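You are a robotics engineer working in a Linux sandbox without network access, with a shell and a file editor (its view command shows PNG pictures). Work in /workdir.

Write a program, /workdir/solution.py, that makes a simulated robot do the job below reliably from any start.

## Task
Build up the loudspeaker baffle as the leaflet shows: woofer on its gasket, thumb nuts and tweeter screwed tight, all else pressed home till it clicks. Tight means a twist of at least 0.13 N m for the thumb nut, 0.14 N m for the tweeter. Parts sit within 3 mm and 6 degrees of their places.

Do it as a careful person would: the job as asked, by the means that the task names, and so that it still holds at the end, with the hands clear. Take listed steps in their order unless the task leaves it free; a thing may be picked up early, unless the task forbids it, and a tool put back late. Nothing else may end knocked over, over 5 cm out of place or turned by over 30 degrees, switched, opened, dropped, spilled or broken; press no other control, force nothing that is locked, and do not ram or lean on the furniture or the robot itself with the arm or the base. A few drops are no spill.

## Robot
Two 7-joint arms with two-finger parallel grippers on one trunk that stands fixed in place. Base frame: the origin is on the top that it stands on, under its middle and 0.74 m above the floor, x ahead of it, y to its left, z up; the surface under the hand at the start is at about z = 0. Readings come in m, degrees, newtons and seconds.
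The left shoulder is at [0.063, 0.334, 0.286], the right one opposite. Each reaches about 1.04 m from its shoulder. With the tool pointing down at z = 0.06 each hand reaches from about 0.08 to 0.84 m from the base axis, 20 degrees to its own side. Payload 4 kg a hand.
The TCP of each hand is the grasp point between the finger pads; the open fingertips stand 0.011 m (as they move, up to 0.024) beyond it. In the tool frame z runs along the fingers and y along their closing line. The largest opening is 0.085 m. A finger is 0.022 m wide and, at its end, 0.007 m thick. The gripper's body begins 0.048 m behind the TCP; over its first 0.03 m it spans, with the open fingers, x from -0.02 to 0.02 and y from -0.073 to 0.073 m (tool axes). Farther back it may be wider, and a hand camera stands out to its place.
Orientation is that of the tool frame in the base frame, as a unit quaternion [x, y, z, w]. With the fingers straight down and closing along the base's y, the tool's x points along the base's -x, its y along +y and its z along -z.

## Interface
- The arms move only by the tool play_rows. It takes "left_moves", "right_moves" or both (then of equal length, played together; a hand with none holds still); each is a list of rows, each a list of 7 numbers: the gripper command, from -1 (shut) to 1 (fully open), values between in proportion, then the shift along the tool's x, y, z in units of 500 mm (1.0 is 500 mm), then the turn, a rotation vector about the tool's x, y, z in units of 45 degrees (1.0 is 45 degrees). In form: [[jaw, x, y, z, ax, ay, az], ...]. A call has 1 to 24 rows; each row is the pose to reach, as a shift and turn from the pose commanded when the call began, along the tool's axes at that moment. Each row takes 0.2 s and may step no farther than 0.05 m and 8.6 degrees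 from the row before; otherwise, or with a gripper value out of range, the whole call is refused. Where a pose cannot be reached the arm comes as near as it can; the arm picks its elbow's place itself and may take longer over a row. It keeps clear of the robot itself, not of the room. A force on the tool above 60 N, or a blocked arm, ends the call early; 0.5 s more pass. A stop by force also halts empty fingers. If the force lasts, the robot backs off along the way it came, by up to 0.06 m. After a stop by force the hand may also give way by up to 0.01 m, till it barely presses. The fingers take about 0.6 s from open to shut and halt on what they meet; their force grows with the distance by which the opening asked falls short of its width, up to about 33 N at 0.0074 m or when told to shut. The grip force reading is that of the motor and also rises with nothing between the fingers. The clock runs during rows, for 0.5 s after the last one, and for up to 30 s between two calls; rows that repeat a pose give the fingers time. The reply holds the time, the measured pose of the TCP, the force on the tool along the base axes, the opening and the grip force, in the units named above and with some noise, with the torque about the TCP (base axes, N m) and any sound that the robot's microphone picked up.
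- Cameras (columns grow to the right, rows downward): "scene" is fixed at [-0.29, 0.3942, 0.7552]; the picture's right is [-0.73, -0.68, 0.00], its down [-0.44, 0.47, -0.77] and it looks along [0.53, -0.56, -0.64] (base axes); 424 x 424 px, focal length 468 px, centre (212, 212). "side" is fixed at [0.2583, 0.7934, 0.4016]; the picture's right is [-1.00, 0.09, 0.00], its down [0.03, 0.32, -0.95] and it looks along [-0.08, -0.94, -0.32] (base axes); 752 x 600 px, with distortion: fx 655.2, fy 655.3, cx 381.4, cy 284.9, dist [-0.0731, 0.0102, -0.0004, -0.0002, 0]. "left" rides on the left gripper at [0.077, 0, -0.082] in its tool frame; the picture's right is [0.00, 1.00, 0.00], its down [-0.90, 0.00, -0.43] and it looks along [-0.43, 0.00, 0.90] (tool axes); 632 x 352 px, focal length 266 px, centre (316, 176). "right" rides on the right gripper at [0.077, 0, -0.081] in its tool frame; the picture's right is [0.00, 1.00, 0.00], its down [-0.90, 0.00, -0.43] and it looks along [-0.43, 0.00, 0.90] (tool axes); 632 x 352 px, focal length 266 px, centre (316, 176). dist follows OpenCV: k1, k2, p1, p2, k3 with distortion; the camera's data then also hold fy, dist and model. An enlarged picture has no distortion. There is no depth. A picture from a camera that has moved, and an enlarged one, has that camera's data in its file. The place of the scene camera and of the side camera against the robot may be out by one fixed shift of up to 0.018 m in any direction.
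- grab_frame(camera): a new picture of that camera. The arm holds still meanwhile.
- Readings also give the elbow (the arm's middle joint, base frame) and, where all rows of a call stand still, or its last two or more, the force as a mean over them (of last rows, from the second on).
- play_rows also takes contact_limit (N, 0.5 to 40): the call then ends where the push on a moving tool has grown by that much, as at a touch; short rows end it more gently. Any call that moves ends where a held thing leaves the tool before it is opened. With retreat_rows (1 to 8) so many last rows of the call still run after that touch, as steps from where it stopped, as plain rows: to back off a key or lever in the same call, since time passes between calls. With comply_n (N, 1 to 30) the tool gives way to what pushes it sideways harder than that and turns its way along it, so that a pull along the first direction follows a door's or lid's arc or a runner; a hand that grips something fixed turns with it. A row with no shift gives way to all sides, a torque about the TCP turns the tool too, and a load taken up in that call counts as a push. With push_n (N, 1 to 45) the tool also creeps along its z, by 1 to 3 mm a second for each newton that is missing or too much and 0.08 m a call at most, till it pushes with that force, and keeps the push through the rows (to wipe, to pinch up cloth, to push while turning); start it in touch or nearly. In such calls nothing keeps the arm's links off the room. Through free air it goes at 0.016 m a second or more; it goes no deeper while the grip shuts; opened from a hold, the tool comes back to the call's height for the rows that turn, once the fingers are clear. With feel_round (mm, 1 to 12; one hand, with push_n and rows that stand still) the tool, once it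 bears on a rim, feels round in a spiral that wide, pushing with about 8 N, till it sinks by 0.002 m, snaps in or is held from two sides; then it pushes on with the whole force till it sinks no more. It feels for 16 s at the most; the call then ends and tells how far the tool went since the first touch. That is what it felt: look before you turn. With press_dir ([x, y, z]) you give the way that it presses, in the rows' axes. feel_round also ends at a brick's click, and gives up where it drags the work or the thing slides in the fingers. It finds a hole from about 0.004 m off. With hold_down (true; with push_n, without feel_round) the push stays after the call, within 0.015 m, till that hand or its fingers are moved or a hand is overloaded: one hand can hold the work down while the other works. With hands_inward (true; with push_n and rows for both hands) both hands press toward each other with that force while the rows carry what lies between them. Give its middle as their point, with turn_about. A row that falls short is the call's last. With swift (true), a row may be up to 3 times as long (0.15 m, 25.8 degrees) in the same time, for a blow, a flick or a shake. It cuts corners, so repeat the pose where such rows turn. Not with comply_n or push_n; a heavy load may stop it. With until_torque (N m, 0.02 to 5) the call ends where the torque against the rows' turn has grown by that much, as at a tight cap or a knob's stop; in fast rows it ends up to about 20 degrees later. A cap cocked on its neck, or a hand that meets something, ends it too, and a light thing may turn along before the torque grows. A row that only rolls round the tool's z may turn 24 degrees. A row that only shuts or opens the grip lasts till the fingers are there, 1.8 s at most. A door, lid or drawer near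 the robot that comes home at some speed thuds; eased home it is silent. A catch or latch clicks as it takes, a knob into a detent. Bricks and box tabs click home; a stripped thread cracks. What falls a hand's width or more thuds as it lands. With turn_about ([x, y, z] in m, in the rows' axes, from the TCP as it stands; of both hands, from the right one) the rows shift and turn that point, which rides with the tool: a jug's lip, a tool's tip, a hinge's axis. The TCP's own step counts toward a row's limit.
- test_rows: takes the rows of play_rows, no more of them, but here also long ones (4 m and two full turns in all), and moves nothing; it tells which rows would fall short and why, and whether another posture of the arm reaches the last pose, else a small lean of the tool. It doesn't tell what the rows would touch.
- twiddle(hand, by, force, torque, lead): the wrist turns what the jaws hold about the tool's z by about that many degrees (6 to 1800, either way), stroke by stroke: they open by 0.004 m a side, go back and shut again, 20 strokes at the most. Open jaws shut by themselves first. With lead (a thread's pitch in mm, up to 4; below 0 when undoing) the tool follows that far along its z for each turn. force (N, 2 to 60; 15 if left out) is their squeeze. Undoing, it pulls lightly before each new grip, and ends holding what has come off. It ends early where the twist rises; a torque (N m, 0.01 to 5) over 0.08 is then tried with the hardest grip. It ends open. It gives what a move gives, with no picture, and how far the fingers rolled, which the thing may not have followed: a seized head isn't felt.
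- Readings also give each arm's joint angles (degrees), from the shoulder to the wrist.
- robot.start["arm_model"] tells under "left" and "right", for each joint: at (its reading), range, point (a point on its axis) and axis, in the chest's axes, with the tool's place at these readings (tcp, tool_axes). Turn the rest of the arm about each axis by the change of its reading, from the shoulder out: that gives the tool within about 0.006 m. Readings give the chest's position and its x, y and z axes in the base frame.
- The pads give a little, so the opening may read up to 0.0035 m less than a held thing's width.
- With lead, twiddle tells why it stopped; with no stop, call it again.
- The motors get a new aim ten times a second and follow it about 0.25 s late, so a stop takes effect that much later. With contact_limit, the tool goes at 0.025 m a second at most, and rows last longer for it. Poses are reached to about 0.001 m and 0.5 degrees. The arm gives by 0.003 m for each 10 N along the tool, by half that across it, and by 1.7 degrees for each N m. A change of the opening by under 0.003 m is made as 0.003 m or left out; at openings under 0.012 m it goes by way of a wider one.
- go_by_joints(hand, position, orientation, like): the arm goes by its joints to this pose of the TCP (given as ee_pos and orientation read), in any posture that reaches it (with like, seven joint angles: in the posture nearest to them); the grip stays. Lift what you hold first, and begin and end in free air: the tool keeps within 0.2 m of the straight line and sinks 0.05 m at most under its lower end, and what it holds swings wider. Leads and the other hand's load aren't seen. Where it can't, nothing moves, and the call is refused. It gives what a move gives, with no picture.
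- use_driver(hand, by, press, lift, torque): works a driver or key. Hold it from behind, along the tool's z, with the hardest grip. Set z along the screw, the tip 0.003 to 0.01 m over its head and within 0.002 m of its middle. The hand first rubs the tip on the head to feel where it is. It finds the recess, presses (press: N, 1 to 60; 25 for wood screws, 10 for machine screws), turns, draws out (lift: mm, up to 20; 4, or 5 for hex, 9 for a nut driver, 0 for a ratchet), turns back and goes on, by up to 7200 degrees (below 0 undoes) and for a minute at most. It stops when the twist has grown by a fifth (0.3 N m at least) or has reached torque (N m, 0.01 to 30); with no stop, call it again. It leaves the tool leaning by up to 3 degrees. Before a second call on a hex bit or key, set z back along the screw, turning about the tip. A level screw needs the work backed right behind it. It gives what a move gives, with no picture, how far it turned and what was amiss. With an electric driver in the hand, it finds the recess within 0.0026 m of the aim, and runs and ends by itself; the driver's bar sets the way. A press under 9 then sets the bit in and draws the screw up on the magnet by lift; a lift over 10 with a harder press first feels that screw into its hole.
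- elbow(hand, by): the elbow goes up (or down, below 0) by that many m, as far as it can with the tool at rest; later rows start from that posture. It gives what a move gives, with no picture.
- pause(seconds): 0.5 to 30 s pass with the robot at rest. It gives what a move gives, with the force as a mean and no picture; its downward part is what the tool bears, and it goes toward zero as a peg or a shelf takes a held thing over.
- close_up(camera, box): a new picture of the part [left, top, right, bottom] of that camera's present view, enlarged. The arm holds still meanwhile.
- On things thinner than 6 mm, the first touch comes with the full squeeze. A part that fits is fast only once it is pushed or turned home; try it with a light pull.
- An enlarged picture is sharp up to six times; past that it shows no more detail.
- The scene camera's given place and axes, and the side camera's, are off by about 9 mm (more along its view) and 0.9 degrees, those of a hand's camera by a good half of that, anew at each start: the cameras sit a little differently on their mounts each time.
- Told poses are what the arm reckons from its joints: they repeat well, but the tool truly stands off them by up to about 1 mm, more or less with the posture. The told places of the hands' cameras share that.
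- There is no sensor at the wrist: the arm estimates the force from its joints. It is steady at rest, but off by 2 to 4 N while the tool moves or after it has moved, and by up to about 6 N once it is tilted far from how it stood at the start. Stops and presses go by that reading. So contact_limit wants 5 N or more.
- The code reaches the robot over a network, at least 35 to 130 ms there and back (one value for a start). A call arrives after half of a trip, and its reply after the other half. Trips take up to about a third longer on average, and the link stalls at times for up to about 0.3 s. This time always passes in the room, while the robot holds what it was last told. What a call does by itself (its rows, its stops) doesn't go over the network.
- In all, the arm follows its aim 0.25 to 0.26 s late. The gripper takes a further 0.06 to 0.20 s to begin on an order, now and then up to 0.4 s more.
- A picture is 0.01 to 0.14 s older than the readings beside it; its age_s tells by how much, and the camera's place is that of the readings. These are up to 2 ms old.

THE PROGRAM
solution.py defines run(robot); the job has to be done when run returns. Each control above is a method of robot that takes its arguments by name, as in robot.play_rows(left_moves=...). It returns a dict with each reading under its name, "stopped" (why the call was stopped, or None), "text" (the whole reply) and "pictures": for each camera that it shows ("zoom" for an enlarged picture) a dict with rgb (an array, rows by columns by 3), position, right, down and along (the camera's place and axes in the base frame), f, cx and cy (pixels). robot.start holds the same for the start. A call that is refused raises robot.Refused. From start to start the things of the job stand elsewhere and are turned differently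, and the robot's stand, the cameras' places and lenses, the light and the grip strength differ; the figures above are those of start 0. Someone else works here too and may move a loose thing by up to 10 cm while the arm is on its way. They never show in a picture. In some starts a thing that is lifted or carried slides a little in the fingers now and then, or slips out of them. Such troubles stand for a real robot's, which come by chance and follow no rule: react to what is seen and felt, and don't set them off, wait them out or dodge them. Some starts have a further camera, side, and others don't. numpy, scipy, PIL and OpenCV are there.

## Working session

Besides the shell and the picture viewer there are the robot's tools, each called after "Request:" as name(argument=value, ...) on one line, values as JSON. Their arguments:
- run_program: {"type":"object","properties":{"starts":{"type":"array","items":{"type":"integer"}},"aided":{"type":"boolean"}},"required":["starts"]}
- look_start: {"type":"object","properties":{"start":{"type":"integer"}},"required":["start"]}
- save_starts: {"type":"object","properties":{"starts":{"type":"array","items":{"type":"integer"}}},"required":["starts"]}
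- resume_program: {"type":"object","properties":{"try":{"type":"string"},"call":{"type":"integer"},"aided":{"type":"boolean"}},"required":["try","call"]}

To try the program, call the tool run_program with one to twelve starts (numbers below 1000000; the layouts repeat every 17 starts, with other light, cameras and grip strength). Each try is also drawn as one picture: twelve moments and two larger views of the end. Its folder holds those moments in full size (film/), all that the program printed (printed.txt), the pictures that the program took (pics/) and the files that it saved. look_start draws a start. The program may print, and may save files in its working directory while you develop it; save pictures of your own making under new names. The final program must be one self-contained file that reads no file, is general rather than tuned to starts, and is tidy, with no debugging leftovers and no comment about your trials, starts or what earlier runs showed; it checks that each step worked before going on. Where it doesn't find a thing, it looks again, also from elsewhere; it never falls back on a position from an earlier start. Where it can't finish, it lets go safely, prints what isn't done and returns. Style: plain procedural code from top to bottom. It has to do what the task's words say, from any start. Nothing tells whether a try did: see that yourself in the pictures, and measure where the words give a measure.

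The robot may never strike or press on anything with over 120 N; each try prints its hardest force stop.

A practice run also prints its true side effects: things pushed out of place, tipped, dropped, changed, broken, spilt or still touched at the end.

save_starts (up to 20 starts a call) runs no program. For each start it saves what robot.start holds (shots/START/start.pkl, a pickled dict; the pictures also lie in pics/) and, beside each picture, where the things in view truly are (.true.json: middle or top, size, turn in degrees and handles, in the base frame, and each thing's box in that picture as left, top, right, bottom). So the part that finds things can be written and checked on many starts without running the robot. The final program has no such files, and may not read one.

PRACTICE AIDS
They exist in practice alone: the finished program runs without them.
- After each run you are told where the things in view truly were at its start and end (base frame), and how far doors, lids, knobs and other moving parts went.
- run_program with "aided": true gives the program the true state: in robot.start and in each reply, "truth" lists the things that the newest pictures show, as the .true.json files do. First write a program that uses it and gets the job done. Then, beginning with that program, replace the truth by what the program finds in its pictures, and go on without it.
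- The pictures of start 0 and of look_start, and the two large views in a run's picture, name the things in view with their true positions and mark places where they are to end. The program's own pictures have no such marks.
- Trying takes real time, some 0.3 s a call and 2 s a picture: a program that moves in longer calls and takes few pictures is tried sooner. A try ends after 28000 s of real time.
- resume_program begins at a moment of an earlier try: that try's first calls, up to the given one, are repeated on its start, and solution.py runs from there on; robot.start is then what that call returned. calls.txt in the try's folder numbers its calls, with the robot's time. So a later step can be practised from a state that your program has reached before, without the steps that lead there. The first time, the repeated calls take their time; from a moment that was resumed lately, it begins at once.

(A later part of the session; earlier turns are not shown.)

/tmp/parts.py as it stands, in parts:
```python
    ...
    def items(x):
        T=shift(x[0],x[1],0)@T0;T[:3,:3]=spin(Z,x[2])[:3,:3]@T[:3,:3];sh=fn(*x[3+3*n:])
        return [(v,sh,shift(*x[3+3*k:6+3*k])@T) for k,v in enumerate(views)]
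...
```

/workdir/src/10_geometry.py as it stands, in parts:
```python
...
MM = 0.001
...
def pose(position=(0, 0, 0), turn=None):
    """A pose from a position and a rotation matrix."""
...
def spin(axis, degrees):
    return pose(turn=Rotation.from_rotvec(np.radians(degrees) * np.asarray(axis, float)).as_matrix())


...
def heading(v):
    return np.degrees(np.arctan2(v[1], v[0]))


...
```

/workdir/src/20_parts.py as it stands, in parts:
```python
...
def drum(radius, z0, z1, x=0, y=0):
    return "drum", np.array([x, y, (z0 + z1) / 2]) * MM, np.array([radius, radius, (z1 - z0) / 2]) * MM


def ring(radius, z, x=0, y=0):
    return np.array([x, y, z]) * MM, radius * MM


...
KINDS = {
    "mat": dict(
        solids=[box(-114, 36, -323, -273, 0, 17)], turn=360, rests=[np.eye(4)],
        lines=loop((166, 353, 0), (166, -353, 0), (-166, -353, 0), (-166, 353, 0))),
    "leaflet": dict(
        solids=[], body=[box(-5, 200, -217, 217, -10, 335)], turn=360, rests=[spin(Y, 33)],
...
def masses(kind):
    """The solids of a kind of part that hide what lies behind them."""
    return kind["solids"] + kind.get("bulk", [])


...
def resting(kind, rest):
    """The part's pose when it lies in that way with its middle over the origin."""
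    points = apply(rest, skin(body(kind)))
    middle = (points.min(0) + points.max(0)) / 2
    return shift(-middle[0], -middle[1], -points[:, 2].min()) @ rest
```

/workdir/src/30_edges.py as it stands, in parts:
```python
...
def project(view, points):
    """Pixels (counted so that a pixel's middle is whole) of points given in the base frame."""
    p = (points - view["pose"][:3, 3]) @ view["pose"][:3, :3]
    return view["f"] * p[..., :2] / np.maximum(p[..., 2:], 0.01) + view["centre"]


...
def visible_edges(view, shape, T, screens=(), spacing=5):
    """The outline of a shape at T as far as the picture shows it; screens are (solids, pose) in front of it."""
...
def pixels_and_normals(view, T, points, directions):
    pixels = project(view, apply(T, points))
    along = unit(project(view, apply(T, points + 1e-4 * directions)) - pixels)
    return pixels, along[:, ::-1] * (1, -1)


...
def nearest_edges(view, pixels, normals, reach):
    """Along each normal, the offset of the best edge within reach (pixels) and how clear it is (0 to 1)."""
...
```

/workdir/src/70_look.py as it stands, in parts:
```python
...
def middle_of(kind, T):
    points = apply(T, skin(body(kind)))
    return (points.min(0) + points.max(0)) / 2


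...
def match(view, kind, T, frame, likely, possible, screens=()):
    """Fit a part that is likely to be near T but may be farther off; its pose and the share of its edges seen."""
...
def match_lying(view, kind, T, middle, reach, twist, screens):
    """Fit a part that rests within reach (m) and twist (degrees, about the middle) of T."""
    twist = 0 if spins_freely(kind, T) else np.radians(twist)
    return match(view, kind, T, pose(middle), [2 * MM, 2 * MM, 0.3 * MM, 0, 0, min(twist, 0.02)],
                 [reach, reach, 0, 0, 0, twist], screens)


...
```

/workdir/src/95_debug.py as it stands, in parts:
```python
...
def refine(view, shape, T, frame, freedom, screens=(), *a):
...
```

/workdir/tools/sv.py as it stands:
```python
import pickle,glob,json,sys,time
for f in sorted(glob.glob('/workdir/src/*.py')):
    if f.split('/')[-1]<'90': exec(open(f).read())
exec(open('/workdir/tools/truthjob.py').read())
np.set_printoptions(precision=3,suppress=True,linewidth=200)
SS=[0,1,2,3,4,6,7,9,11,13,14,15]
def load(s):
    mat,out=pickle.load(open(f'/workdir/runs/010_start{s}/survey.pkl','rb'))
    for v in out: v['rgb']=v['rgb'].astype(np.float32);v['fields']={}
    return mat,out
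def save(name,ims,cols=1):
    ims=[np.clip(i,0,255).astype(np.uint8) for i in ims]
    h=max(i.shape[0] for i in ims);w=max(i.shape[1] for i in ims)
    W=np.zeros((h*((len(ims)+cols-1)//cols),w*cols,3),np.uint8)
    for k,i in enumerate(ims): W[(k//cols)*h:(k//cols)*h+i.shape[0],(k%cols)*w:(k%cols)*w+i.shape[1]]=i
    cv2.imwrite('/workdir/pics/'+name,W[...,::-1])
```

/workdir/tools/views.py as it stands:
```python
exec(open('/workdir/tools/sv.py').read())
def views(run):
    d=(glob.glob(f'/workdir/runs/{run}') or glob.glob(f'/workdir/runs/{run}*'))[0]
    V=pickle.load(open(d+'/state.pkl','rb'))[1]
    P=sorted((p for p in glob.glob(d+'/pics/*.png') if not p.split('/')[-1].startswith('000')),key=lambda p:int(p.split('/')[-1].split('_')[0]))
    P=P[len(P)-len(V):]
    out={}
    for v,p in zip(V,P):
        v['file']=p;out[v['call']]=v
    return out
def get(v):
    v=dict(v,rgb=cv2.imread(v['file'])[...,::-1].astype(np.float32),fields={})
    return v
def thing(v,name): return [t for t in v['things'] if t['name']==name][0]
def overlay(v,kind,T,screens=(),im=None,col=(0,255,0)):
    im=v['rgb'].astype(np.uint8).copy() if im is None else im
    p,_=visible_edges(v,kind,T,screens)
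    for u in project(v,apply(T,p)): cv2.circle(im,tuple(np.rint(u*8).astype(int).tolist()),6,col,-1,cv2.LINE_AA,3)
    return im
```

```bash
cd /workdir && cat > /tmp/b.py <<'E'
import re,glob
for s in range(12):
    L=open(f'runs/022_start{s}/log.txt').read().split('\n'); last=[];seen=False
    for l in L:
        if l.startswith('DROP'): seen=True
        m=re.match(r'\s+fit (.*?) (\d\.\d\d) moved.* at (\[.*\])',l)
        if m: last.append((float(m[2]),m[1]))
        if 'close_up' in l and "105, 0, 527" not in l: cur=int(l.split()[0]); last=[]
        if l.startswith('FOUND') and seen: print(s,cur,l[6:60],max(last)[0] if last else None) if 'gasket' not in l else 0
E
python /tmp/b.py | sed 's/\.0,/,/g; s/\.0\]/]/g' | awk '{printf "%s | ", $0; if (NR%2==0) print ""}' | cut -c1-200
```

```text
0 506 nut [306, 214, 8] [0, 1, 0] slant 0 0.57 | 0 892 tweeter [353, -316, 18] [0, 0, 1] slant 0 0.76 | 
0 1000 board [288, -190, 30] [0.2, 0.1, 0.97] slant 13 0.87 | 1 169 woofer [468, 179, 26] [0, 0, 1] slant 0 0.82 | 
1 218 nut [238, 41, 7] [0, 0, 1] slant 0 0.83 | 1 287 tweeter [399, -144, 36] [0, 0, 1] slant 0 0.89 | 
1 335 board [354, -276, 17] [-0.33, -0, 0.94] slant  0.98 | 1 354 board [373, -217, 34] [0.32, -0, 0.95] slant 1 0.96 | 
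2 478 nut [272, -104, 7] [0, 0, 1] slant 0 0.51 | 2 557 nut [291, -94, 8] [0, 1, 0] slant 0 0.55 | 
2 569 woofer [385, -191, 53] [0.15, 0.02, 0.99] slant  0.83 | 2 1105 board [307, -521, 13] [0, 0, 1] slant 0 0.96 | 
3 140 woofer [338, 72, 49] [0.1, 0.2, 0.97] slant 13 0.52 | 3 187 nut [191, 59, 7] [0, 0, 1] slant 0 0.82 | 
3 254 tweeter [354, -104, 36] [0, 0, 1] slant 0 0.93 | 3 301 board [312, -173, 31] [0, 0, 1] slant 0 0.98 | 
4 435 nut [247, -305, 7] [0, 0, 1] slant 0 0.9 | 4 518 nut [212, -83, 8] [-0, 1, 0] slant 0 0.61 | 
4 931 tweeter [467, -424, 37] [0, 0, 1] slant 0 0.88 | 4 1025 board [347, -488, 13] [0, 0, 1] slant 0 0.94 | 
5 113 woofer [450, -40, 26] [0, 0, 1] slant 0 0.23 | 5 161 nut [161, -100, 8] [-0, 1, 0] slant 0 0.52 | 
5 272 nut [508, -214, 7] [0, 0, 1] slant 0 0.51 | 5 352 tweeter [406, -369, 36] [0, 0, 1] slant 0 0.92 | 
5 393 board [371, -407, 32] [0.21, -0.02, 0.98] slant  0.95 | 6 184 woofer [471, 200, 26] [0, 0, 1] slant 0 0.19 | 
6 233 nut [504, 27, 8] [0, 1, 0] slant 0 0.67 | 6 317 tweeter [371, -119, 28] [0.28, 0.01, 0.96] slant 0.48 | 
6 358 board [314, -280, 13] [0, 0, 1] slant 0 0.87 | 7 631 nut [237, 15, 7] [0, 0, 1] slant 0 0.82 | 
7 957 tweeter [522, -246, 18] [0, 0, 1] slant 0 0.9 | 7 1065 board [367, -207, 34] [0.27, -0.01, 0.96] slant  0.91 | 
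8 119 woofer [427, -19, 40] [-0.02, -0.33, 0.94] slant 0.71 | 8 161 nut [311, 75, 8] [0, 1, 0] slant 0 0.52 | 
8 273 tweeter [407, -265, 36] [0, 0, 1] slant 0 0.92 | 8 309 board [333, -379, 14] [-0.32, -0.01, 0.95] slant 0.96 | 
9 179 woofer [429, 72, 40] [-0.03, -0.35, 0.93] slant  0.78 | 9 230 nut [259, 123, 8] [0, 1, 0] slant 0 0.62 | 
9 733 board [426, -306, 13] [0, 0, 1] slant 0 0.88 | 9 826 board [373, -311, 13] [0, 0, 1] slant 0 0.92 | 
10 133 woofer [451, 155, 26] [0, 0, 1] slant 0 0.23 | 10 181 nut [224, 94, 8] [0, 1, 0] slant 0 0.81 | 
10 718 board [359, -269, 17] [-0.39, -0.02, 0.92] slant 0.96 | 11 214 woofer [470, 175, 26] [0, 0, 1] slant 0 0.84 | 
11 263 nut [499, 58, 7] [0, 0, 1] slant 0 0.89 | 11 328 tweeter [546, -356, 18] [0, 0, 1] slant 0 0.87 | 
11 377 board [274, -274, 19] [-0.34, -0, 0.94] slant  0.96 | 
```

```bash
cd /workdir && cat > /tmp/a.py <<'E'
exec(open('/workdir/tools/views.py').read())
ims=[]
for run,cs in (('022_start2/',(555,556,557)),('022_start6/',(231,232,233)),('022_start10/',(181,)),('022_start9/',(228,229,230))):
    V=views(run)
    for c in cs:
        if c in V and 'pose' in V[c]:
            im=get(V[c])['rgb']; im=cv2.resize(im[:,140:492],None,fx=0.7,fy=0.7); cv2.putText(im,run[4:]+str(c),(3,12),0,0.4,(255,255,0)); ims.append(im)
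save('d1.png',ims,5)
E
python /tmp/a.py; for s in 2 6 9; do awk '/=== STEP 2/{p=1} /=== STEP 6/{p=0} p' runs/022_start$s/log.txt | sed -n '/DROP/,/FOUND/p' | awk '/close_up/{printf "\n%s: ",$1} /fit/{if(n[$0]++==0)printf "%s ",$3} /TRUE|FOUND/{print}' | cut -c1-150; done
```

```text
553: 0.18 0.24 0.26 0.29 
554: 0.10 0.13 0.10 0.10 0.13 0.14 0.13 0.13 0.15 0.17 0.13 0.14 0.13 0.14 0.15 0.16 0.15 0.15 0.13 0.15 0.13 0.13 0.15 0.15 0.18 0.19 0.15 0.14 0.15 
0.89 0.86 0.82 0.48 0.67 0.58 0.72 0.67 0.67 0.64 0.64 0.53 0.65 0.00 0.22 0.00 0.65 0.00 0.22 0.68 0.68 0.06 0.25 0.03 0.68 0.03 0.24 
555: 0.59 0.59 0.66 0.67 0.62 0.65 0.51 0.55 0.56 0.55 0.57 0.62 0.64 0.55 0.56 0.64 0.66 0.52 0.56 0.52 0.53 0.60 0.59 0.52 0.49 0.62 0.63 0.61 0.61 
556: 0.50 0.53 0.52 0.58 0.39 0.40 0.48 0.50 0.47 0.49 0.50 0.48 0.53 0.55 0.46 0.50 0.44 0.45 0.49 0.51 0.45 0.43 0.42 0.42 0.49 0.55 0.50 0.50 0.50 
557: 0.46 0.40 0.24 0.34 0.26 0.26 0.26 0.26 0.42 0.42 0.36 0.37 0.42 0.44 0.31 0.31 0.40 0.45 0.38 0.38 0.40 0.40 0.40 0.41 0.38 0.40 0.35 0.33 0.39 

230: 0.56 0.83 0.72 0.65 0.71 0.63 0.66 0.79 0.36 0.59 0.77 0.67 0.64 0.45 0.56 0.36 0.42 0.21 0.61 0.56 0.38 0.19 0.68 0.64 0.45 0.40 0.46 0.62 0.48 
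231: 0.61 0.56 0.51 0.70 0.59 0.58 0.60 0.62 0.60 0.60 0.59 0.59 0.60 0.62 0.54 0.57 0.59 0.60 0.54 0.58 0.46 0.50 0.56 0.59 0.71 0.78 0.75 0.78 0.73 
232: 0.61 0.61 0.44 0.48 0.60 0.61 0.64 0.65 0.57 0.57 0.47 0.52 0.47 0.50 0.48 0.50 0.58 0.59 0.57 0.58 0.65 0.66 0.45 0.55 0.40 0.41 0.53 0.55 0.59 
233: 0.61 0.52 0.52 0.52 0.53 0.54 0.47 0.48 0.62 0.63 0.43 0.44 0.51 0.50 0.53 0.54 0.53 0.52 0.61 0.61 0.52 0.49 0.53 0.57 0.53 0.56 0.53 0.57 0.61 

227: 0.97 0.75 0.75 0.74 0.70 0.11 0.83 0.20 0.33 0.54 0.57 0.38 0.81 0.49 0.42 0.15 0.46 0.00 0.14 0.62 0.80 0.35 0.47 0.69 0.49 0.46 0.65 
228: 0.57 0.57 0.37 0.38 0.42 0.43 0.43 0.42 0.44 0.44 0.48 0.48 0.44 0.44 0.50 0.52 0.50 0.50 0.41 0.44 0.39 0.39 0.50 0.49 0.59 0.63 0.58 0.59 0.42 
229: 0.23 0.27 0.27 0.31 0.44 0.42 0.38 0.40 0.17 0.15 0.19 0.26 0.24 0.25 0.52 0.51 0.28 0.38 0.17 0.24 0.26 0.25 0.28 0.44 0.42 0.34 0.34 0.17 0.27 
230: 0.62 0.57 0.43 0.43 0.53 0.54 0.39 0.43 0.38 0.38 0.30 0.32 0.27 0.28 0.59 0.60 0.59 0.60 0.46 0.44 0.39 0.40 0.30 0.32 0.51 0.50 0.59 0.60 0.48 
```

View /workdir/pics/d1.png

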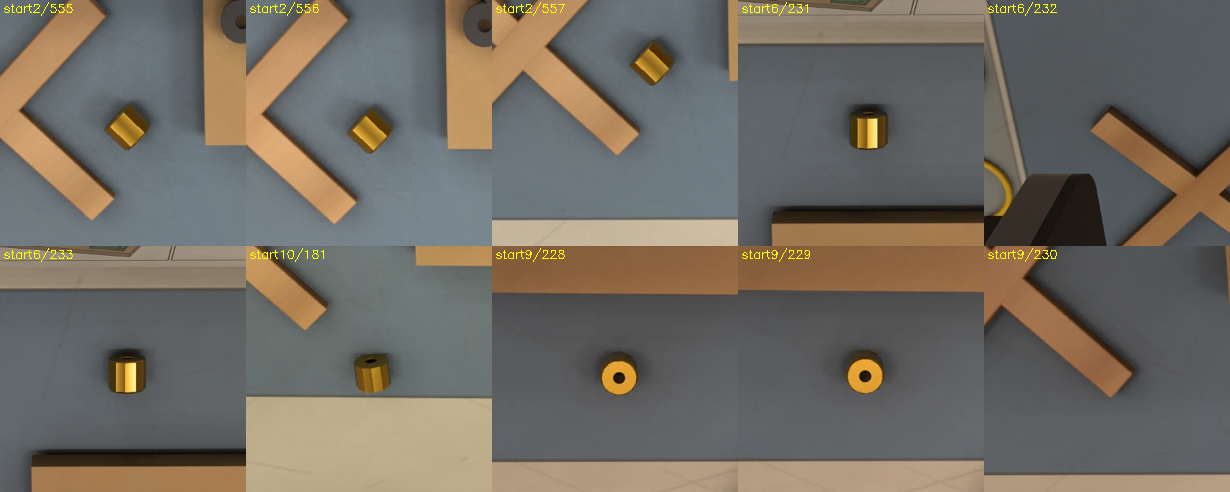

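```bash
cd /workdir && cat > /tmp/a.py <<'E'
exec(open('/workdir/tools/views.py').read())
ims=[]
k=KINDS['nut']
for run,c,p,rest in (('022_start9/',228,(250,-1),0),('022_start2/',555,(288,-95),1),('022_start6/',231,(502,27),1),('022_start10/',181,(223,93),1)):
    v=get(views(run)[c])
    T0=pose((p[0]*MM,p[1]*MM,0))
    fits=[match_lying(v,k,T0@spin(Z,a)@resting(k,(k['rests']+k['falls'])[rest]),T0[:3,3],6*MM,15,[]) for a in (range(0,360,30) if rest else [0])]
    T,s=max(fits,key=lambda f:f[1]); print(run,s,T[:3,3]*1000)
    u=np.rint(project(v,middle_of(k,T))).astype(int)
    im=cv2.resize(v['rgb'][u[1]-40:u[1]+40,u[0]-40:u[0]+40],None,fx=4,fy=4,interpolation=cv2.INTER_CUBIC).clip(0,255).astype(np.uint8)
    im2=im.copy()
    pts,d=visible_edges(v,k,T,[],3); px,n=pixels_and_normals(v,T,pts,d); o,cl=nearest_edges(v,px,n,2)
    for q,a,b in zip(px,o,cl): cv2.circle(im2,tuple(np.rint((q-u+40.5)*4).astype(int).tolist()),1,(0,255,0) if b>0.4 and abs(a)<1.5 else (255,0,0),-1)
    ims+=[im,im2]
save('d1.png',ims[::2]+ims[1::2],4)
E
python /tmp/a.py; cat tools/shares.py
```

```text
022_start9/ 0.5739130434782609 [251.941  -0.68    0.   ]
022_start2/ 0.6538461538461539 [286.106 -99.298   8.303]
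022_start6/ 0.7804878048780488 [503.75   33.997   8.302]
022_start10/ 0.863013698630137 [230.532  93.714   8.298]
import sys,re,glob,collections
S=collections.defaultdict(list)
for f in sorted(sum((glob.glob(f'/workdir/runs/{r}*/log.txt') for r in sys.argv[1:]),[])):
    run=f.split('/')[3];mode=None;name=None;cur=None
    def flush():
        global cur,mode
        if cur and cur['fits']:
            for n,v in cur['fits'].items():
                if mode: S[(mode if n==name else mode+'-host',n)].append((max(v),run[:3]+'_'+run[9:],cur['call']))
            if mode=='locate': mode='load'
        cur=None
    for l in open(f):
        m=re.match(r'\s+fit (.*?) (\d\.\d\d) moved',l)
        if m:
            if cur: cur['fits'].setdefault(m[1],[]).append(float(m[2]))
            continue
        flush()
        m=re.match(r'PLAN (.*) [lr] (final|detour)',l)
        if m: name=m[1];mode='locate'
        if l.startswith('WATCH True'): mode='watched'
        if l.startswith('LOWER') : pass
        if re.match(r'\d+ grab_frame',l) and mode in('load','watched'): mode='seat'
        if l.startswith(('TROUBLE','=== STEP','SEAT')): mode=None
        m=re.match(r'(\d+) close_up',l)
        if m: cur=dict(call=m[1],fits={})
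for k in sorted(S):
    v=sorted(S[k]);print(k,len(v),'med %.2f'%v[len(v)//2][0],' '.join('%.2f(%s:%s)'%x for x in v[:3] if x[0]<0.7))
```

View /workdir/pics/d1.png

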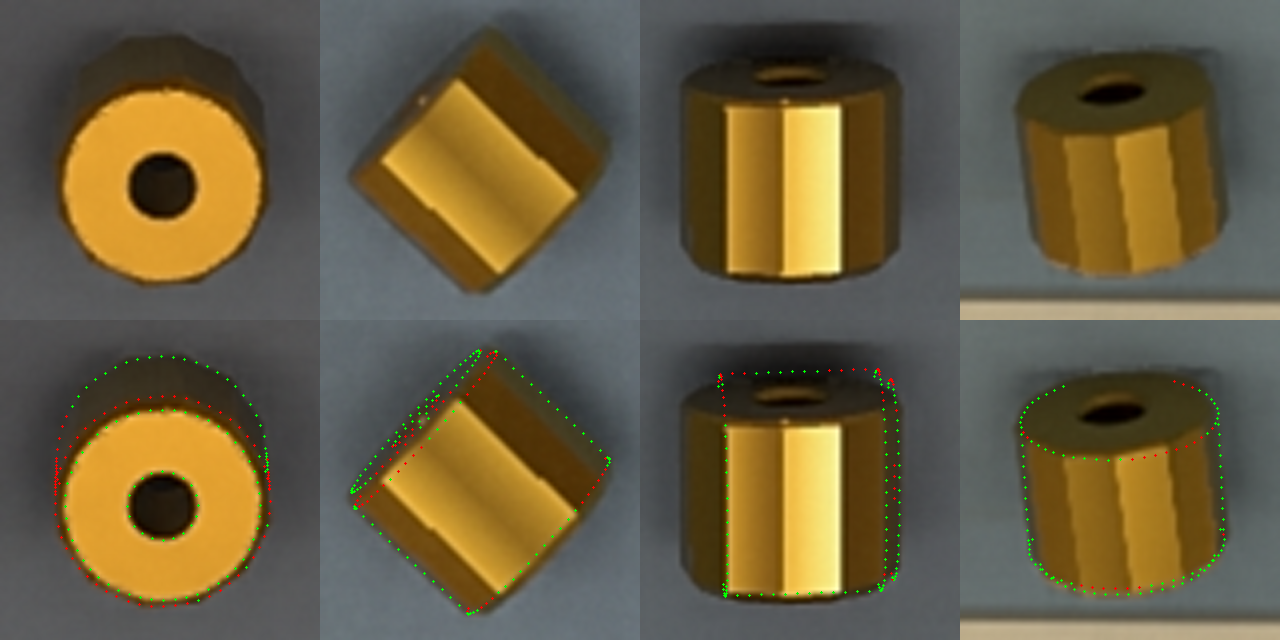

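```bash
cd /workdir && cat > /tmp/n.py <<'E'
exec(open('/workdir/tools/views.py').read())
import re
cases=[]
for d in sorted(glob.glob('/workdir/runs/017_start*'))[:12]:
    run=d.split('/')[-1]+'/'; V=views(run); L=open(d+'/log.txt').read().split('\n'); cur=None; got={}
    for l in L:
        m=re.match(r'(\d+) close_up',l)
        if m: cur=int(m[1]); wide='105, 0, 527' in l
        m=re.match(r'\s+fit nut (\d\.\d\d) moved.* at (\[.*\])',l)
        if m and not wide and float(m[1])>max(0.5,got.get(cur,(0,))[0]): got[cur]=(float(m[1]),np.array(eval(m[2]))*MM)
    for c,(s,p) in list(got.items())[::2]: cases.append((run,c,s,p,V[c]))
print(len(cases))
K=KINDS['nut']
models={'old':K}
for r in (7.6,7.8,8.0):
    models[str(r)]=dict(K,solids=[drum(r,0,14)],rings=[ring(2.65,14),ring(2.65,0)],bulk=[])
R={k:[] for k in models}
for run,c,s,p,v in cases:
    v=get(v); scr=[(masses(KINDS[t['name']]),t['pose']) for t in v['things'] if t['name']!='nut']
    for k,m in models.items():
        T,sh=refine(v,m,pose(p),pose(p),[1*MM,1*MM,0.3*MM,0.01,0.01,0],scr)
        R[k].append((sh,*((T[:3,3]-p)/MM),p[2]/MM,np.linalg.norm(v['pose'][:3,3]-p)))
for k in R:
    a=np.array(R[k])
    for name,sel in (('far',a[:,5]>0.3),('bench',(a[:,5]<0.3)&(a[:,4]<3)),('seat',(a[:,4]>20)&(a[:,4]<32)),('held',a[:,4]>32)):
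        print(k,name,sel.sum(),np.percentile(a[sel,0],[0,10,50]).round(2),'shift',a[sel,1:4].mean(0).round(2),np.abs(a[sel,1:3]).mean().round(2))
E
python /tmp/n.py
```

```text
106
old far 42 [0.   0.   0.32] shift [-0.01 -0.01  0.  ] 0.02
old bench 15 [0.68 0.71 0.8 ] shift [-0.01  0.01  0.01] 0.02
old seat 32 [0.81 0.86 0.91] shift [0.   0.02 0.  ] 0.03
old held 17 [0.84 0.85 0.9 ] shift [-0.01  0.01  0.01] 0.04
7.6 far 42 [0.   0.   0.34] shift [-0.03  0.01  0.  ] 0.03
7.6 bench 15 [0.46 0.48 0.55] shift [ 0.   -0.01 -0.01] 0.07
7.6 seat 32 [0.54 0.64 0.75] shift [-0.03  0.01 -0.01] 0.06
7.6 held 17 [0.57 0.66 0.73] shift [ 0.03  0.02 -0.  ] 0.06
7.8 far 42 [0.   0.   0.38] shift [-0.03  0.   -0.  ] 0.06
7.8 bench 15 [0.37 0.4  0.55] shift [-0.04 -0.05 -0.  ] 0.18
7.8 seat 32 [0.57 0.63 0.72] shift [-0.01  0.04 -0.  ] 0.22
7.8 held 17 [0.6  0.64 0.72] shift [ 0.15 -0.01 -0.01] 0.16
8.0 far 42 [0.   0.   0.26] shift [-0.02  0.04  0.  ] 0.05
8.0 bench 15 [0.45 0.49 0.55] shift [-0.04 -0.05 -0.  ] 0.11
8.0 seat 32 [0.39 0.49 0.67] shift [ 0.06  0.05 -0.01] 0.19
8.0 held 17 [0.59 0.63 0.71] shift [ 0.06 -0.02 -0.01] 0.11
```

```bash
cd /workdir && cat >> /tmp/n.py <<'E'
ims=[]
sel=[x for x in cases if np.linalg.norm(x[4]['pose'][:3,3]-x[3])<0.3]
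sel=[x for x in sel if x[3][2]<0.003][:4]+[x for x in sel if x[3][2]>0.032][:4]
for run,c,s,p,v in sel:
    v=get(v); u=np.rint(project(v,p+7*MM*Z)).astype(int); r=int(13*MM*v['f']/np.linalg.norm(v['pose'][:3,3]-p))
    ims.append(cv2.resize(v['rgb'][max(u[1]-r,0):u[1]+r,u[0]-r:u[0]+r],(280,280),interpolation=cv2.INTER_CUBIC))
save('d1.png',ims,4)
E
python /tmp/n.py >/dev/null
```

```text
(no output)
```

View /workdir/pics/d1.png

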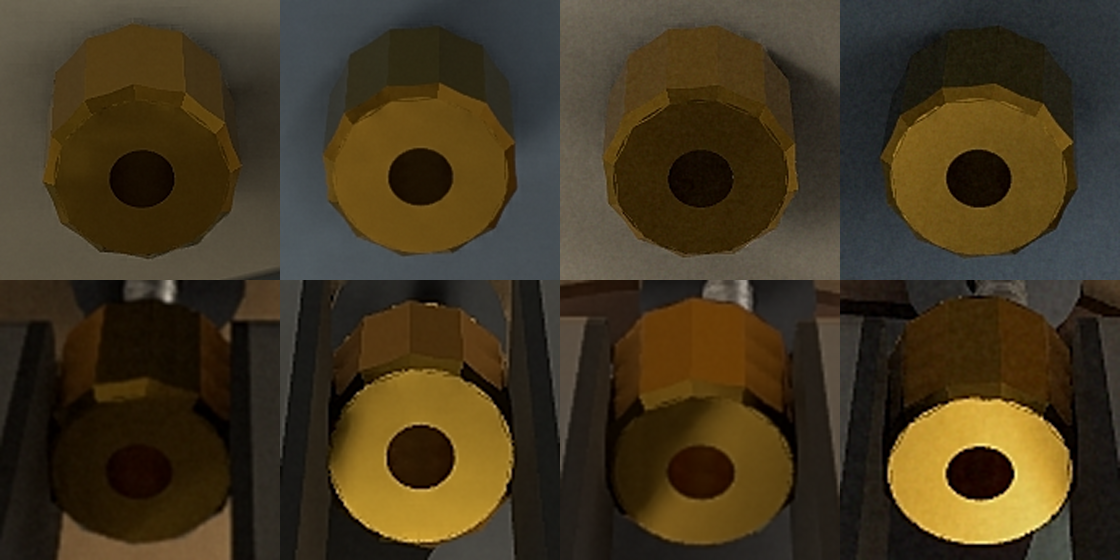

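```bash
cd /workdir && awk '/=== STEP 2/{p=1} /=== STEP 6/{p=0} p' runs/022_start8/log.txt | sed -n '/PLAN nut r final 0.8 0 0 \[228/,/SEAT/p' | grep -v test_rows | sed -E 's/stops so far[^|]*//; s/ t=[0-9.]+//' | cut -c1-170 | sed -n '8,42p'; grep -n "fit baffle" runs/022_start8/log.txt | awk '{print $4, $(NF-2), $(NF-1), $NF}' | tail -32 | tr '\n' ';'
```

```text
168 rows r 3 {'contact_limit': 7} p=[225.9, -58.5, 28.9] F=[0.2, 1.2, 0.2] w=32.8 
169 rows r 1  p=[226.0, -58.4, 29.0] F=[0.2, 0.8, 0.3] w=15.6 
170 rows r 4  p=[226.3, -59.0, 74.5] F=[-0.7, -0.8, -0.5] w=15.6 
172 rows r 9  p=[325.8, -64.0, 74.3] F=[-0.2, -1.6, -0.5] w=15.6 j=[12, 40, -47, 117, 43, 42, 33] 
173 rows r 3  p=[326.0, -63.5, 69.4] F=[0.7, -1.4, -0.5] w=15.6 
174 close_up r  {'box': [136, 132, 467, 316]}  
   fit nut 0.86 moved [-0.1, -0.0, -0.1] [0.0, 0.1, 0.0] at [326.0, -63.6, 40.5]
   fit baffle 0.54 moved [-0.2, 0.3, -0.1] [0.0, 0.0, -0.0] at [372.6, -191.1, -0.0]
   fit baffle 0.87 moved [-0.2, 0.3, -0.0] [0.0, 0.0, -0.0] at [370.9, -191.1, 0.0]
   fit baffle 0.89 moved [-0.0, -0.0, -0.0] [0.0, 0.0, -0.0] at [370.9, -191.1, -0.0]
175 rows r 3  p=[324.0, -63.7, 69.1] F=[0.4, -1.2, 0.0] w=15.6 
176 close_up r  {'box': [135, 131, 468, 316]}  
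   fit nut 0.84 moved [0.0, 0.0, -0.0] [-0.0, 0.1, -0.0] at [324.1, -64.0, 40.2]
   fit baffle 0.88 moved [0.2, -0.2, -0.0] [0.0, 0.0, -0.1] at [371.0, -191.3, -0.0]
   fit baffle 0.88 moved [0.0, 0.0, -0.0] [0.0, 0.0, -0.0] at [371.0, -191.3, -0.1]
177 rows r 3  p=[324.1, -63.2, 68.9] F=[-0.8, -2.1, 7.6] w=15.6 
178 rows r 3  p=[323.9, -62.0, 68.1] F=[-2.8, -2.8, 15.9] w=15.6 
179 rows r 3  p=[324.0, -61.9, 67.2] F=[-3.0, 0.1, 19.4] w=15.6 
180 rows r 3  p=[324.7, -62.3, 66.1] F=[-2.8, 2.3, 19.9] w=15.6 
181 rows r 20 {'contact_limit': 5} p=[324.7, -63.5, 63.8] F=[1.2, 0.8, 1.3] w=15.6 j=[14, 40, -45, 118, 45, 41, 32] stopped in row 8 (right hand): the force on the tool c
LOWER 11.0
182 rows r 6 {'push_n': 9, 'press_dir': [0.0, 0.0, 1.0]} p=[325.2, -63.4, 63.9] F=[1.7, 0.9, 7.7] w=15.6 
PUSH 9: 11.1 (1.1 0.0)
183 rows r 6 {'push_n': 10, 'press_dir': [0.01, 0.01, 1.0], 'feel_round': 3} p=[324.9, -61.3, 63.9] F=[-0.4, -1.4, 5.8] w=15.6 the right tool went since the first touch: 
PUSH 10: 11.1 (0.8 2.1)
184 rows r 4  p=[326.1, -60.9, 71.4] F=[-1.3, 1.0, 0.9] w=15.6 
185 rows r 3  p=[323.7, -63.1, 69.4] F=[1.5, 0.9, -0.2] w=15.6 
186 close_up r  {'box': [137, 132, 466, 316]}  
   fit nut 0.32 moved [-0.4, -0.1, -0.3] [-0.0, 0.1, 0.0] at [324.0, -63.5, 40.8]
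   fit nut 0.58 moved [-0.2, -0.1, -0.1] [0.0, 1.9, 0.0] at [324.8, -65.1, 42.6]
   fit baffle 0.88 moved [-0.1, 0.2, -0.1] [0.0, 0.0, 0.1] at [371.1, -191.0, -0.1]
   fit baffle 0.88 moved [-0.0, -0.0, -0.0] [0.0, 0.0, 0.0] at [371.1, -191.0, -0.2]
187 rows r 3  p=[324.5, -62.9, 66.8] F=[-1.1, 0.0, -0.9] w=15.6 
188 close_up r  {'box': [136, 139, 466, 323]}  
   fit nut 0.52 moved [-0.0, -0.1, -0.0] [-0.0, -0.0, 0.0] at [324.6, -63.2, 40.0]
0.72 [372.2, -190.7, 0.1];0.72 [372.2, -190.7, 0.1];0.72 [372.4, -190.6, 0.5];0.72 [372.5, -190.6, 0.6];0.72 [372.5, -190.6, 0.6];0.72 [372.5, -190.6, 0.6];0.95 [372.3, -190.8, 0.6];0.95 [372.2, -190.7, 0.3];0.95 [372.3, -190.8, 0.4];0.99 [372.6, -191.3, 0.2];0.99 [372.6, -191.3, 0.1];0.95 [372.6, -191.4, 0.1];0.93 [372.7, -191.4, 0.0];0.92 [372.7, -191.3, 0.0];0.54 [372.6, -191.1, -0.0];0.87 [370.9, -191.1, 0.0];0.89 [370.9, -191.1, -0.0];0.88 [371.0, -191.3, -0.0];0.88 [371.0, -191.3, -0.1];0.88 [371.1, -191.0, -0.1];0.88 [371.1, -191.0, -0.2];0.89 [371.2, -191.3, -0.2];0.89 [371.2, -191.3, -0.2];0.90 [371.1, -191.2, -0.2];0.90 [371.0, -191.3, -0.2];0.99 [371.8, -191.2, -0.3];0.98 [371.8, -191.2, -0.3];0.86 [371.0, -191.1, -0.3];1.00 [371.3, -191.3, -0.1];1.00 [371.4, -191.3, -0.1];0.99 [370.4, -191.1, 0.3];1.00 [370.3, -191.1, 0.3];
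```

```bash
cd /workdir && cp -r src src_bak_0720 && sed -i '/^ims=\[\]/,$d' /tmp/n.py && python - <<'E'
s=open('/tmp/n.py').read()
s=s.replace("""for r in (7.6,7.8,8.0):
    models[str(r)]=dict(K,solids=[drum(r,0,14)],rings=[ring(2.65,14),ring(2.65,0)],bulk=[])""","""for r,z0,z in ((8.3,0,13),(8.15,0,13),(8.15,0,13.3),(8.3,0.5,13)):
    models[str((r,z0,z))]=dict(K,solids=[drum(r,z0,z)],rings=[ring(7.5,14),ring(2.7,14),ring(2.7,0)])""").replace("('far',a[:,5]>0.3),","")
s+='''
for run,c,p,rest in (('022_start9/',228,(250,-1),0),('022_start2/',555,(288,-95),1),('022_start6/',231,(502,27),1),('022_start10/',181,(223,93),1)):
  v=get(views(run)[c]);T0=pose((p[0]*MM,p[1]*MM,0))
  for n,k in models.items():
    fits=[match_lying(v,k,T0@spin(Z,a)@resting(k,(k['rests']+k['falls'])[rest]),T0[:3,3],6*MM,15,[]) for a in (range(0,360,30) if rest else [0])]
    print(run,n,[(round(s,2),round(heading(T[:2,2]))) for T,s in sorted(fits,key=lambda f:-f[1])[:4]])
K=KINDS['tweeter']
for run,c,p in (('022_start2/',698,(412,-487)),('022_start9/',293,(475,-428))):
  v=get(views(run)[c]);T0=pose((p[0]*MM,p[1]*MM,0))
  print([round(match_lying(v,k,T0@resting(k,spin(X,180)),T0[:3,3],6*MM,15,[])[1],2) for k in [K]+[dict(K,rings=[ring(r,0)]) for r in (16.5,17,17.5,18)]])
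'''
open('/tmp/n.py','w').write(s)
E
python /tmp/n.py
```

```text
106
old bench 15 [0.68 0.71 0.8 ] shift [-0.01  0.01  0.01] 0.02
old seat 32 [0.81 0.86 0.91] shift [0.   0.02 0.  ] 0.03
old held 17 [0.84 0.85 0.9 ] shift [-0.01  0.01  0.01] 0.04
(8.3, 0, 13) bench 15 [0.7  0.74 0.82] shift [0.   0.02 0.  ] 0.04
(8.3, 0, 13) seat 32 [0.83 0.86 0.92] shift [-0.01  0.01 -0.  ] 0.03
(8.3, 0, 13) held 17 [0.88 0.9  0.92] shift [-0.03  0.02 -0.  ] 0.05
(8.15, 0, 13) bench 15 [0.64 0.7  0.76] shift [-0.    0.    0.02] 0.04
(8.15, 0, 13) seat 32 [0.76 0.82 0.88] shift [0.   0.02 0.  ] 0.03
(8.15, 0, 13) held 17 [0.87 0.89 0.92] shift [-0.02  0.02  0.01] 0.04
(8.15, 0, 13.3) bench 15 [0.63 0.69 0.74] shift [-0.01  0.01  0.02] 0.04
(8.15, 0, 13.3) seat 32 [0.75 0.8  0.85] shift [0.   0.02 0.  ] 0.03
(8.15, 0, 13.3) held 17 [0.86 0.87 0.91] shift [-0.01  0.01  0.  ] 0.04
(8.3, 0.5, 13) bench 15 [0.67 0.76 0.84] shift [0.   0.02 0.  ] 0.04
(8.3, 0.5, 13) seat 32 [0.83 0.86 0.92] shift [-0.    0.01 -0.  ] 0.03
(8.3, 0.5, 13) held 17 [0.89 0.91 0.93] shift [-0.01  0.01  0.01] 0.04
022_start9/ old [(np.float64(0.57), 0)]
022_start9/ (8.3, 0, 13) [(np.float64(0.56), 0)]
022_start9/ (8.15, 0, 13) [(np.float64(0.67), 0)]
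022_start9/ (8.15, 0, 13.3) [(np.float64(0.59), 0)]
022_start9/ (8.3, 0.5, 13) [(np.float64(0.57), 0)]
022_start2/ old [(np.float64(0.65), 45), (np.float64(0.63), -137), (np.float64(0.63), -135), (np.float64(0.62), 139)]
022_start2/ (8.3, 0, 13) [(np.float64(0.76), 47), (np.float64(0.76), -136), (np.float64(0.76), -136), (np.float64(0.74), 46)]
022_start2/ (8.15, 0, 13) [(np.float64(0.71), 47), (np.float64(0.71), -136), (np.float64(0.7), 46), (np.float64(0.68), -136)]
022_start2/ (8.15, 0, 13.3) [(np.float64(0.7), -136), (np.float64(0.69), -135), (np.float64(0.67), 46), (np.float64(0.66), 45)]
022_start2/ (8.3, 0.5, 13) [(np.float64(0.79), 45), (np.float64(0.74), -135), (np.float64(0.74), 46), (np.float64(0.73), -135)]
022_start6/ old [(np.float64(0.78), -88), (np.float64(0.73), 5), (np.float64(0.71), -180), (np.float64(0.5), 94)]
022_start6/ (8.3, 0, 13) [(np.float64(0.86), -180), (np.float64(0.83), 5), (np.float64(0.58), 90), (np.float64(0.55), -90)]
022_start6/ (8.15, 0, 13) [(np.float64(0.88), -179), (np.float64(0.76), 4), (np.float64(0.59), -88), (np.float64(0.54), 166)]
022_start6/ (8.15, 0, 13.3) [(np.float64(0.85), -179), (np.float64(0.8), 3), (np.float64(0.58), -88), (np.float64(0.54), -165)]
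022_start6/ (8.3, 0.5, 13) [(np.float64(0.85), -177), (np.float64(0.75), 2), (np.float64(0.59), 90), (np.float64(0.52), -88)]
022_start10/ old [(np.float64(0.86), 180), (np.float64(0.69), 0), (np.float64(0.57), -89), (np.float64(0.55), -165)]
022_start10/ (8.3, 0, 13) [(np.float64(0.91), -180), (np.float64(0.74), 0), (np.float64(0.62), -166), (np.float64(0.6), 104)]
022_start10/ (8.15, 0, 13) [(np.float64(0.86), -180), (np.float64(0.73), 0), (np.float64(0.6), 102), (np.float64(0.58), -166)]
022_start10/ (8.15, 0, 13.3) [(np.float64(0.82), -180), (np.float64(0.73), 0), (np.float64(0.65), -166), (np.float64(0.58), 14)]
022_start10/ (8.3, 0.5, 13) [(np.float64(0.9), -180), (np.float64(0.74), 0), (np.float64(0.55), -166), (np.float64(0.54), 15)]
[np.float64(0.43), np.float64(0.36), np.float64(0.37), np.float64(0.37), np.float64(0.36)]
[np.float64(0.66), np.float64(0.59), np.float64(0.62), np.float64(0.77), np.float64(0.69)]
```

```bash
cd /workdir && cat > /tmp/a.py <<'E'
exec(open('/workdir/tools/views.py').read())
ims=[]
K=KINDS['tweeter'];k=dict(K,rings=[ring(17.5,0)])
for run,c,p in (('022_start2/',698,(412,-487)),('022_start9/',293,(475,-428))):
    v=get(views(run)[c]);T0=pose((p[0]*MM,p[1]*MM,0))
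    T,s=refine(v,k,T0@resting(k,spin(X,180)),T0,[2*MM,2*MM,0,0,0,0]);print(s,T[:3,3])
    u=np.rint(project(v,middle_of(k,T))).astype(int);R=115
    im=cv2.resize(v['rgb'][u[1]-R:u[1]+R,u[0]-R:u[0]+R],None,fx=2.5,fy=2.5,interpolation=cv2.INTER_CUBIC)
    im=(255*(im.clip(0,255)/255)**0.6).astype(np.uint8)
    pts,d=visible_edges(v,k,T,[],5); px,n=pixels_and_normals(v,T,pts,d); o,cl=nearest_edges(v,px,n,2)
    for q,a,b in zip(px,o,cl): cv2.circle(im,tuple(np.rint((q-u+R+.5)*2.5).astype(int).tolist()),1,(0,255,0) if b>0.4 and abs(a)<1.5 else (255,0,0),-1)
    ims+=[im]
save('d1.png',ims,2)
E
python /tmp/a.py
```

```text
0.22281167108753316 [ 0.413 -0.487  0.036]
0.6200527704485488 [ 0.475 -0.428  0.036]
```

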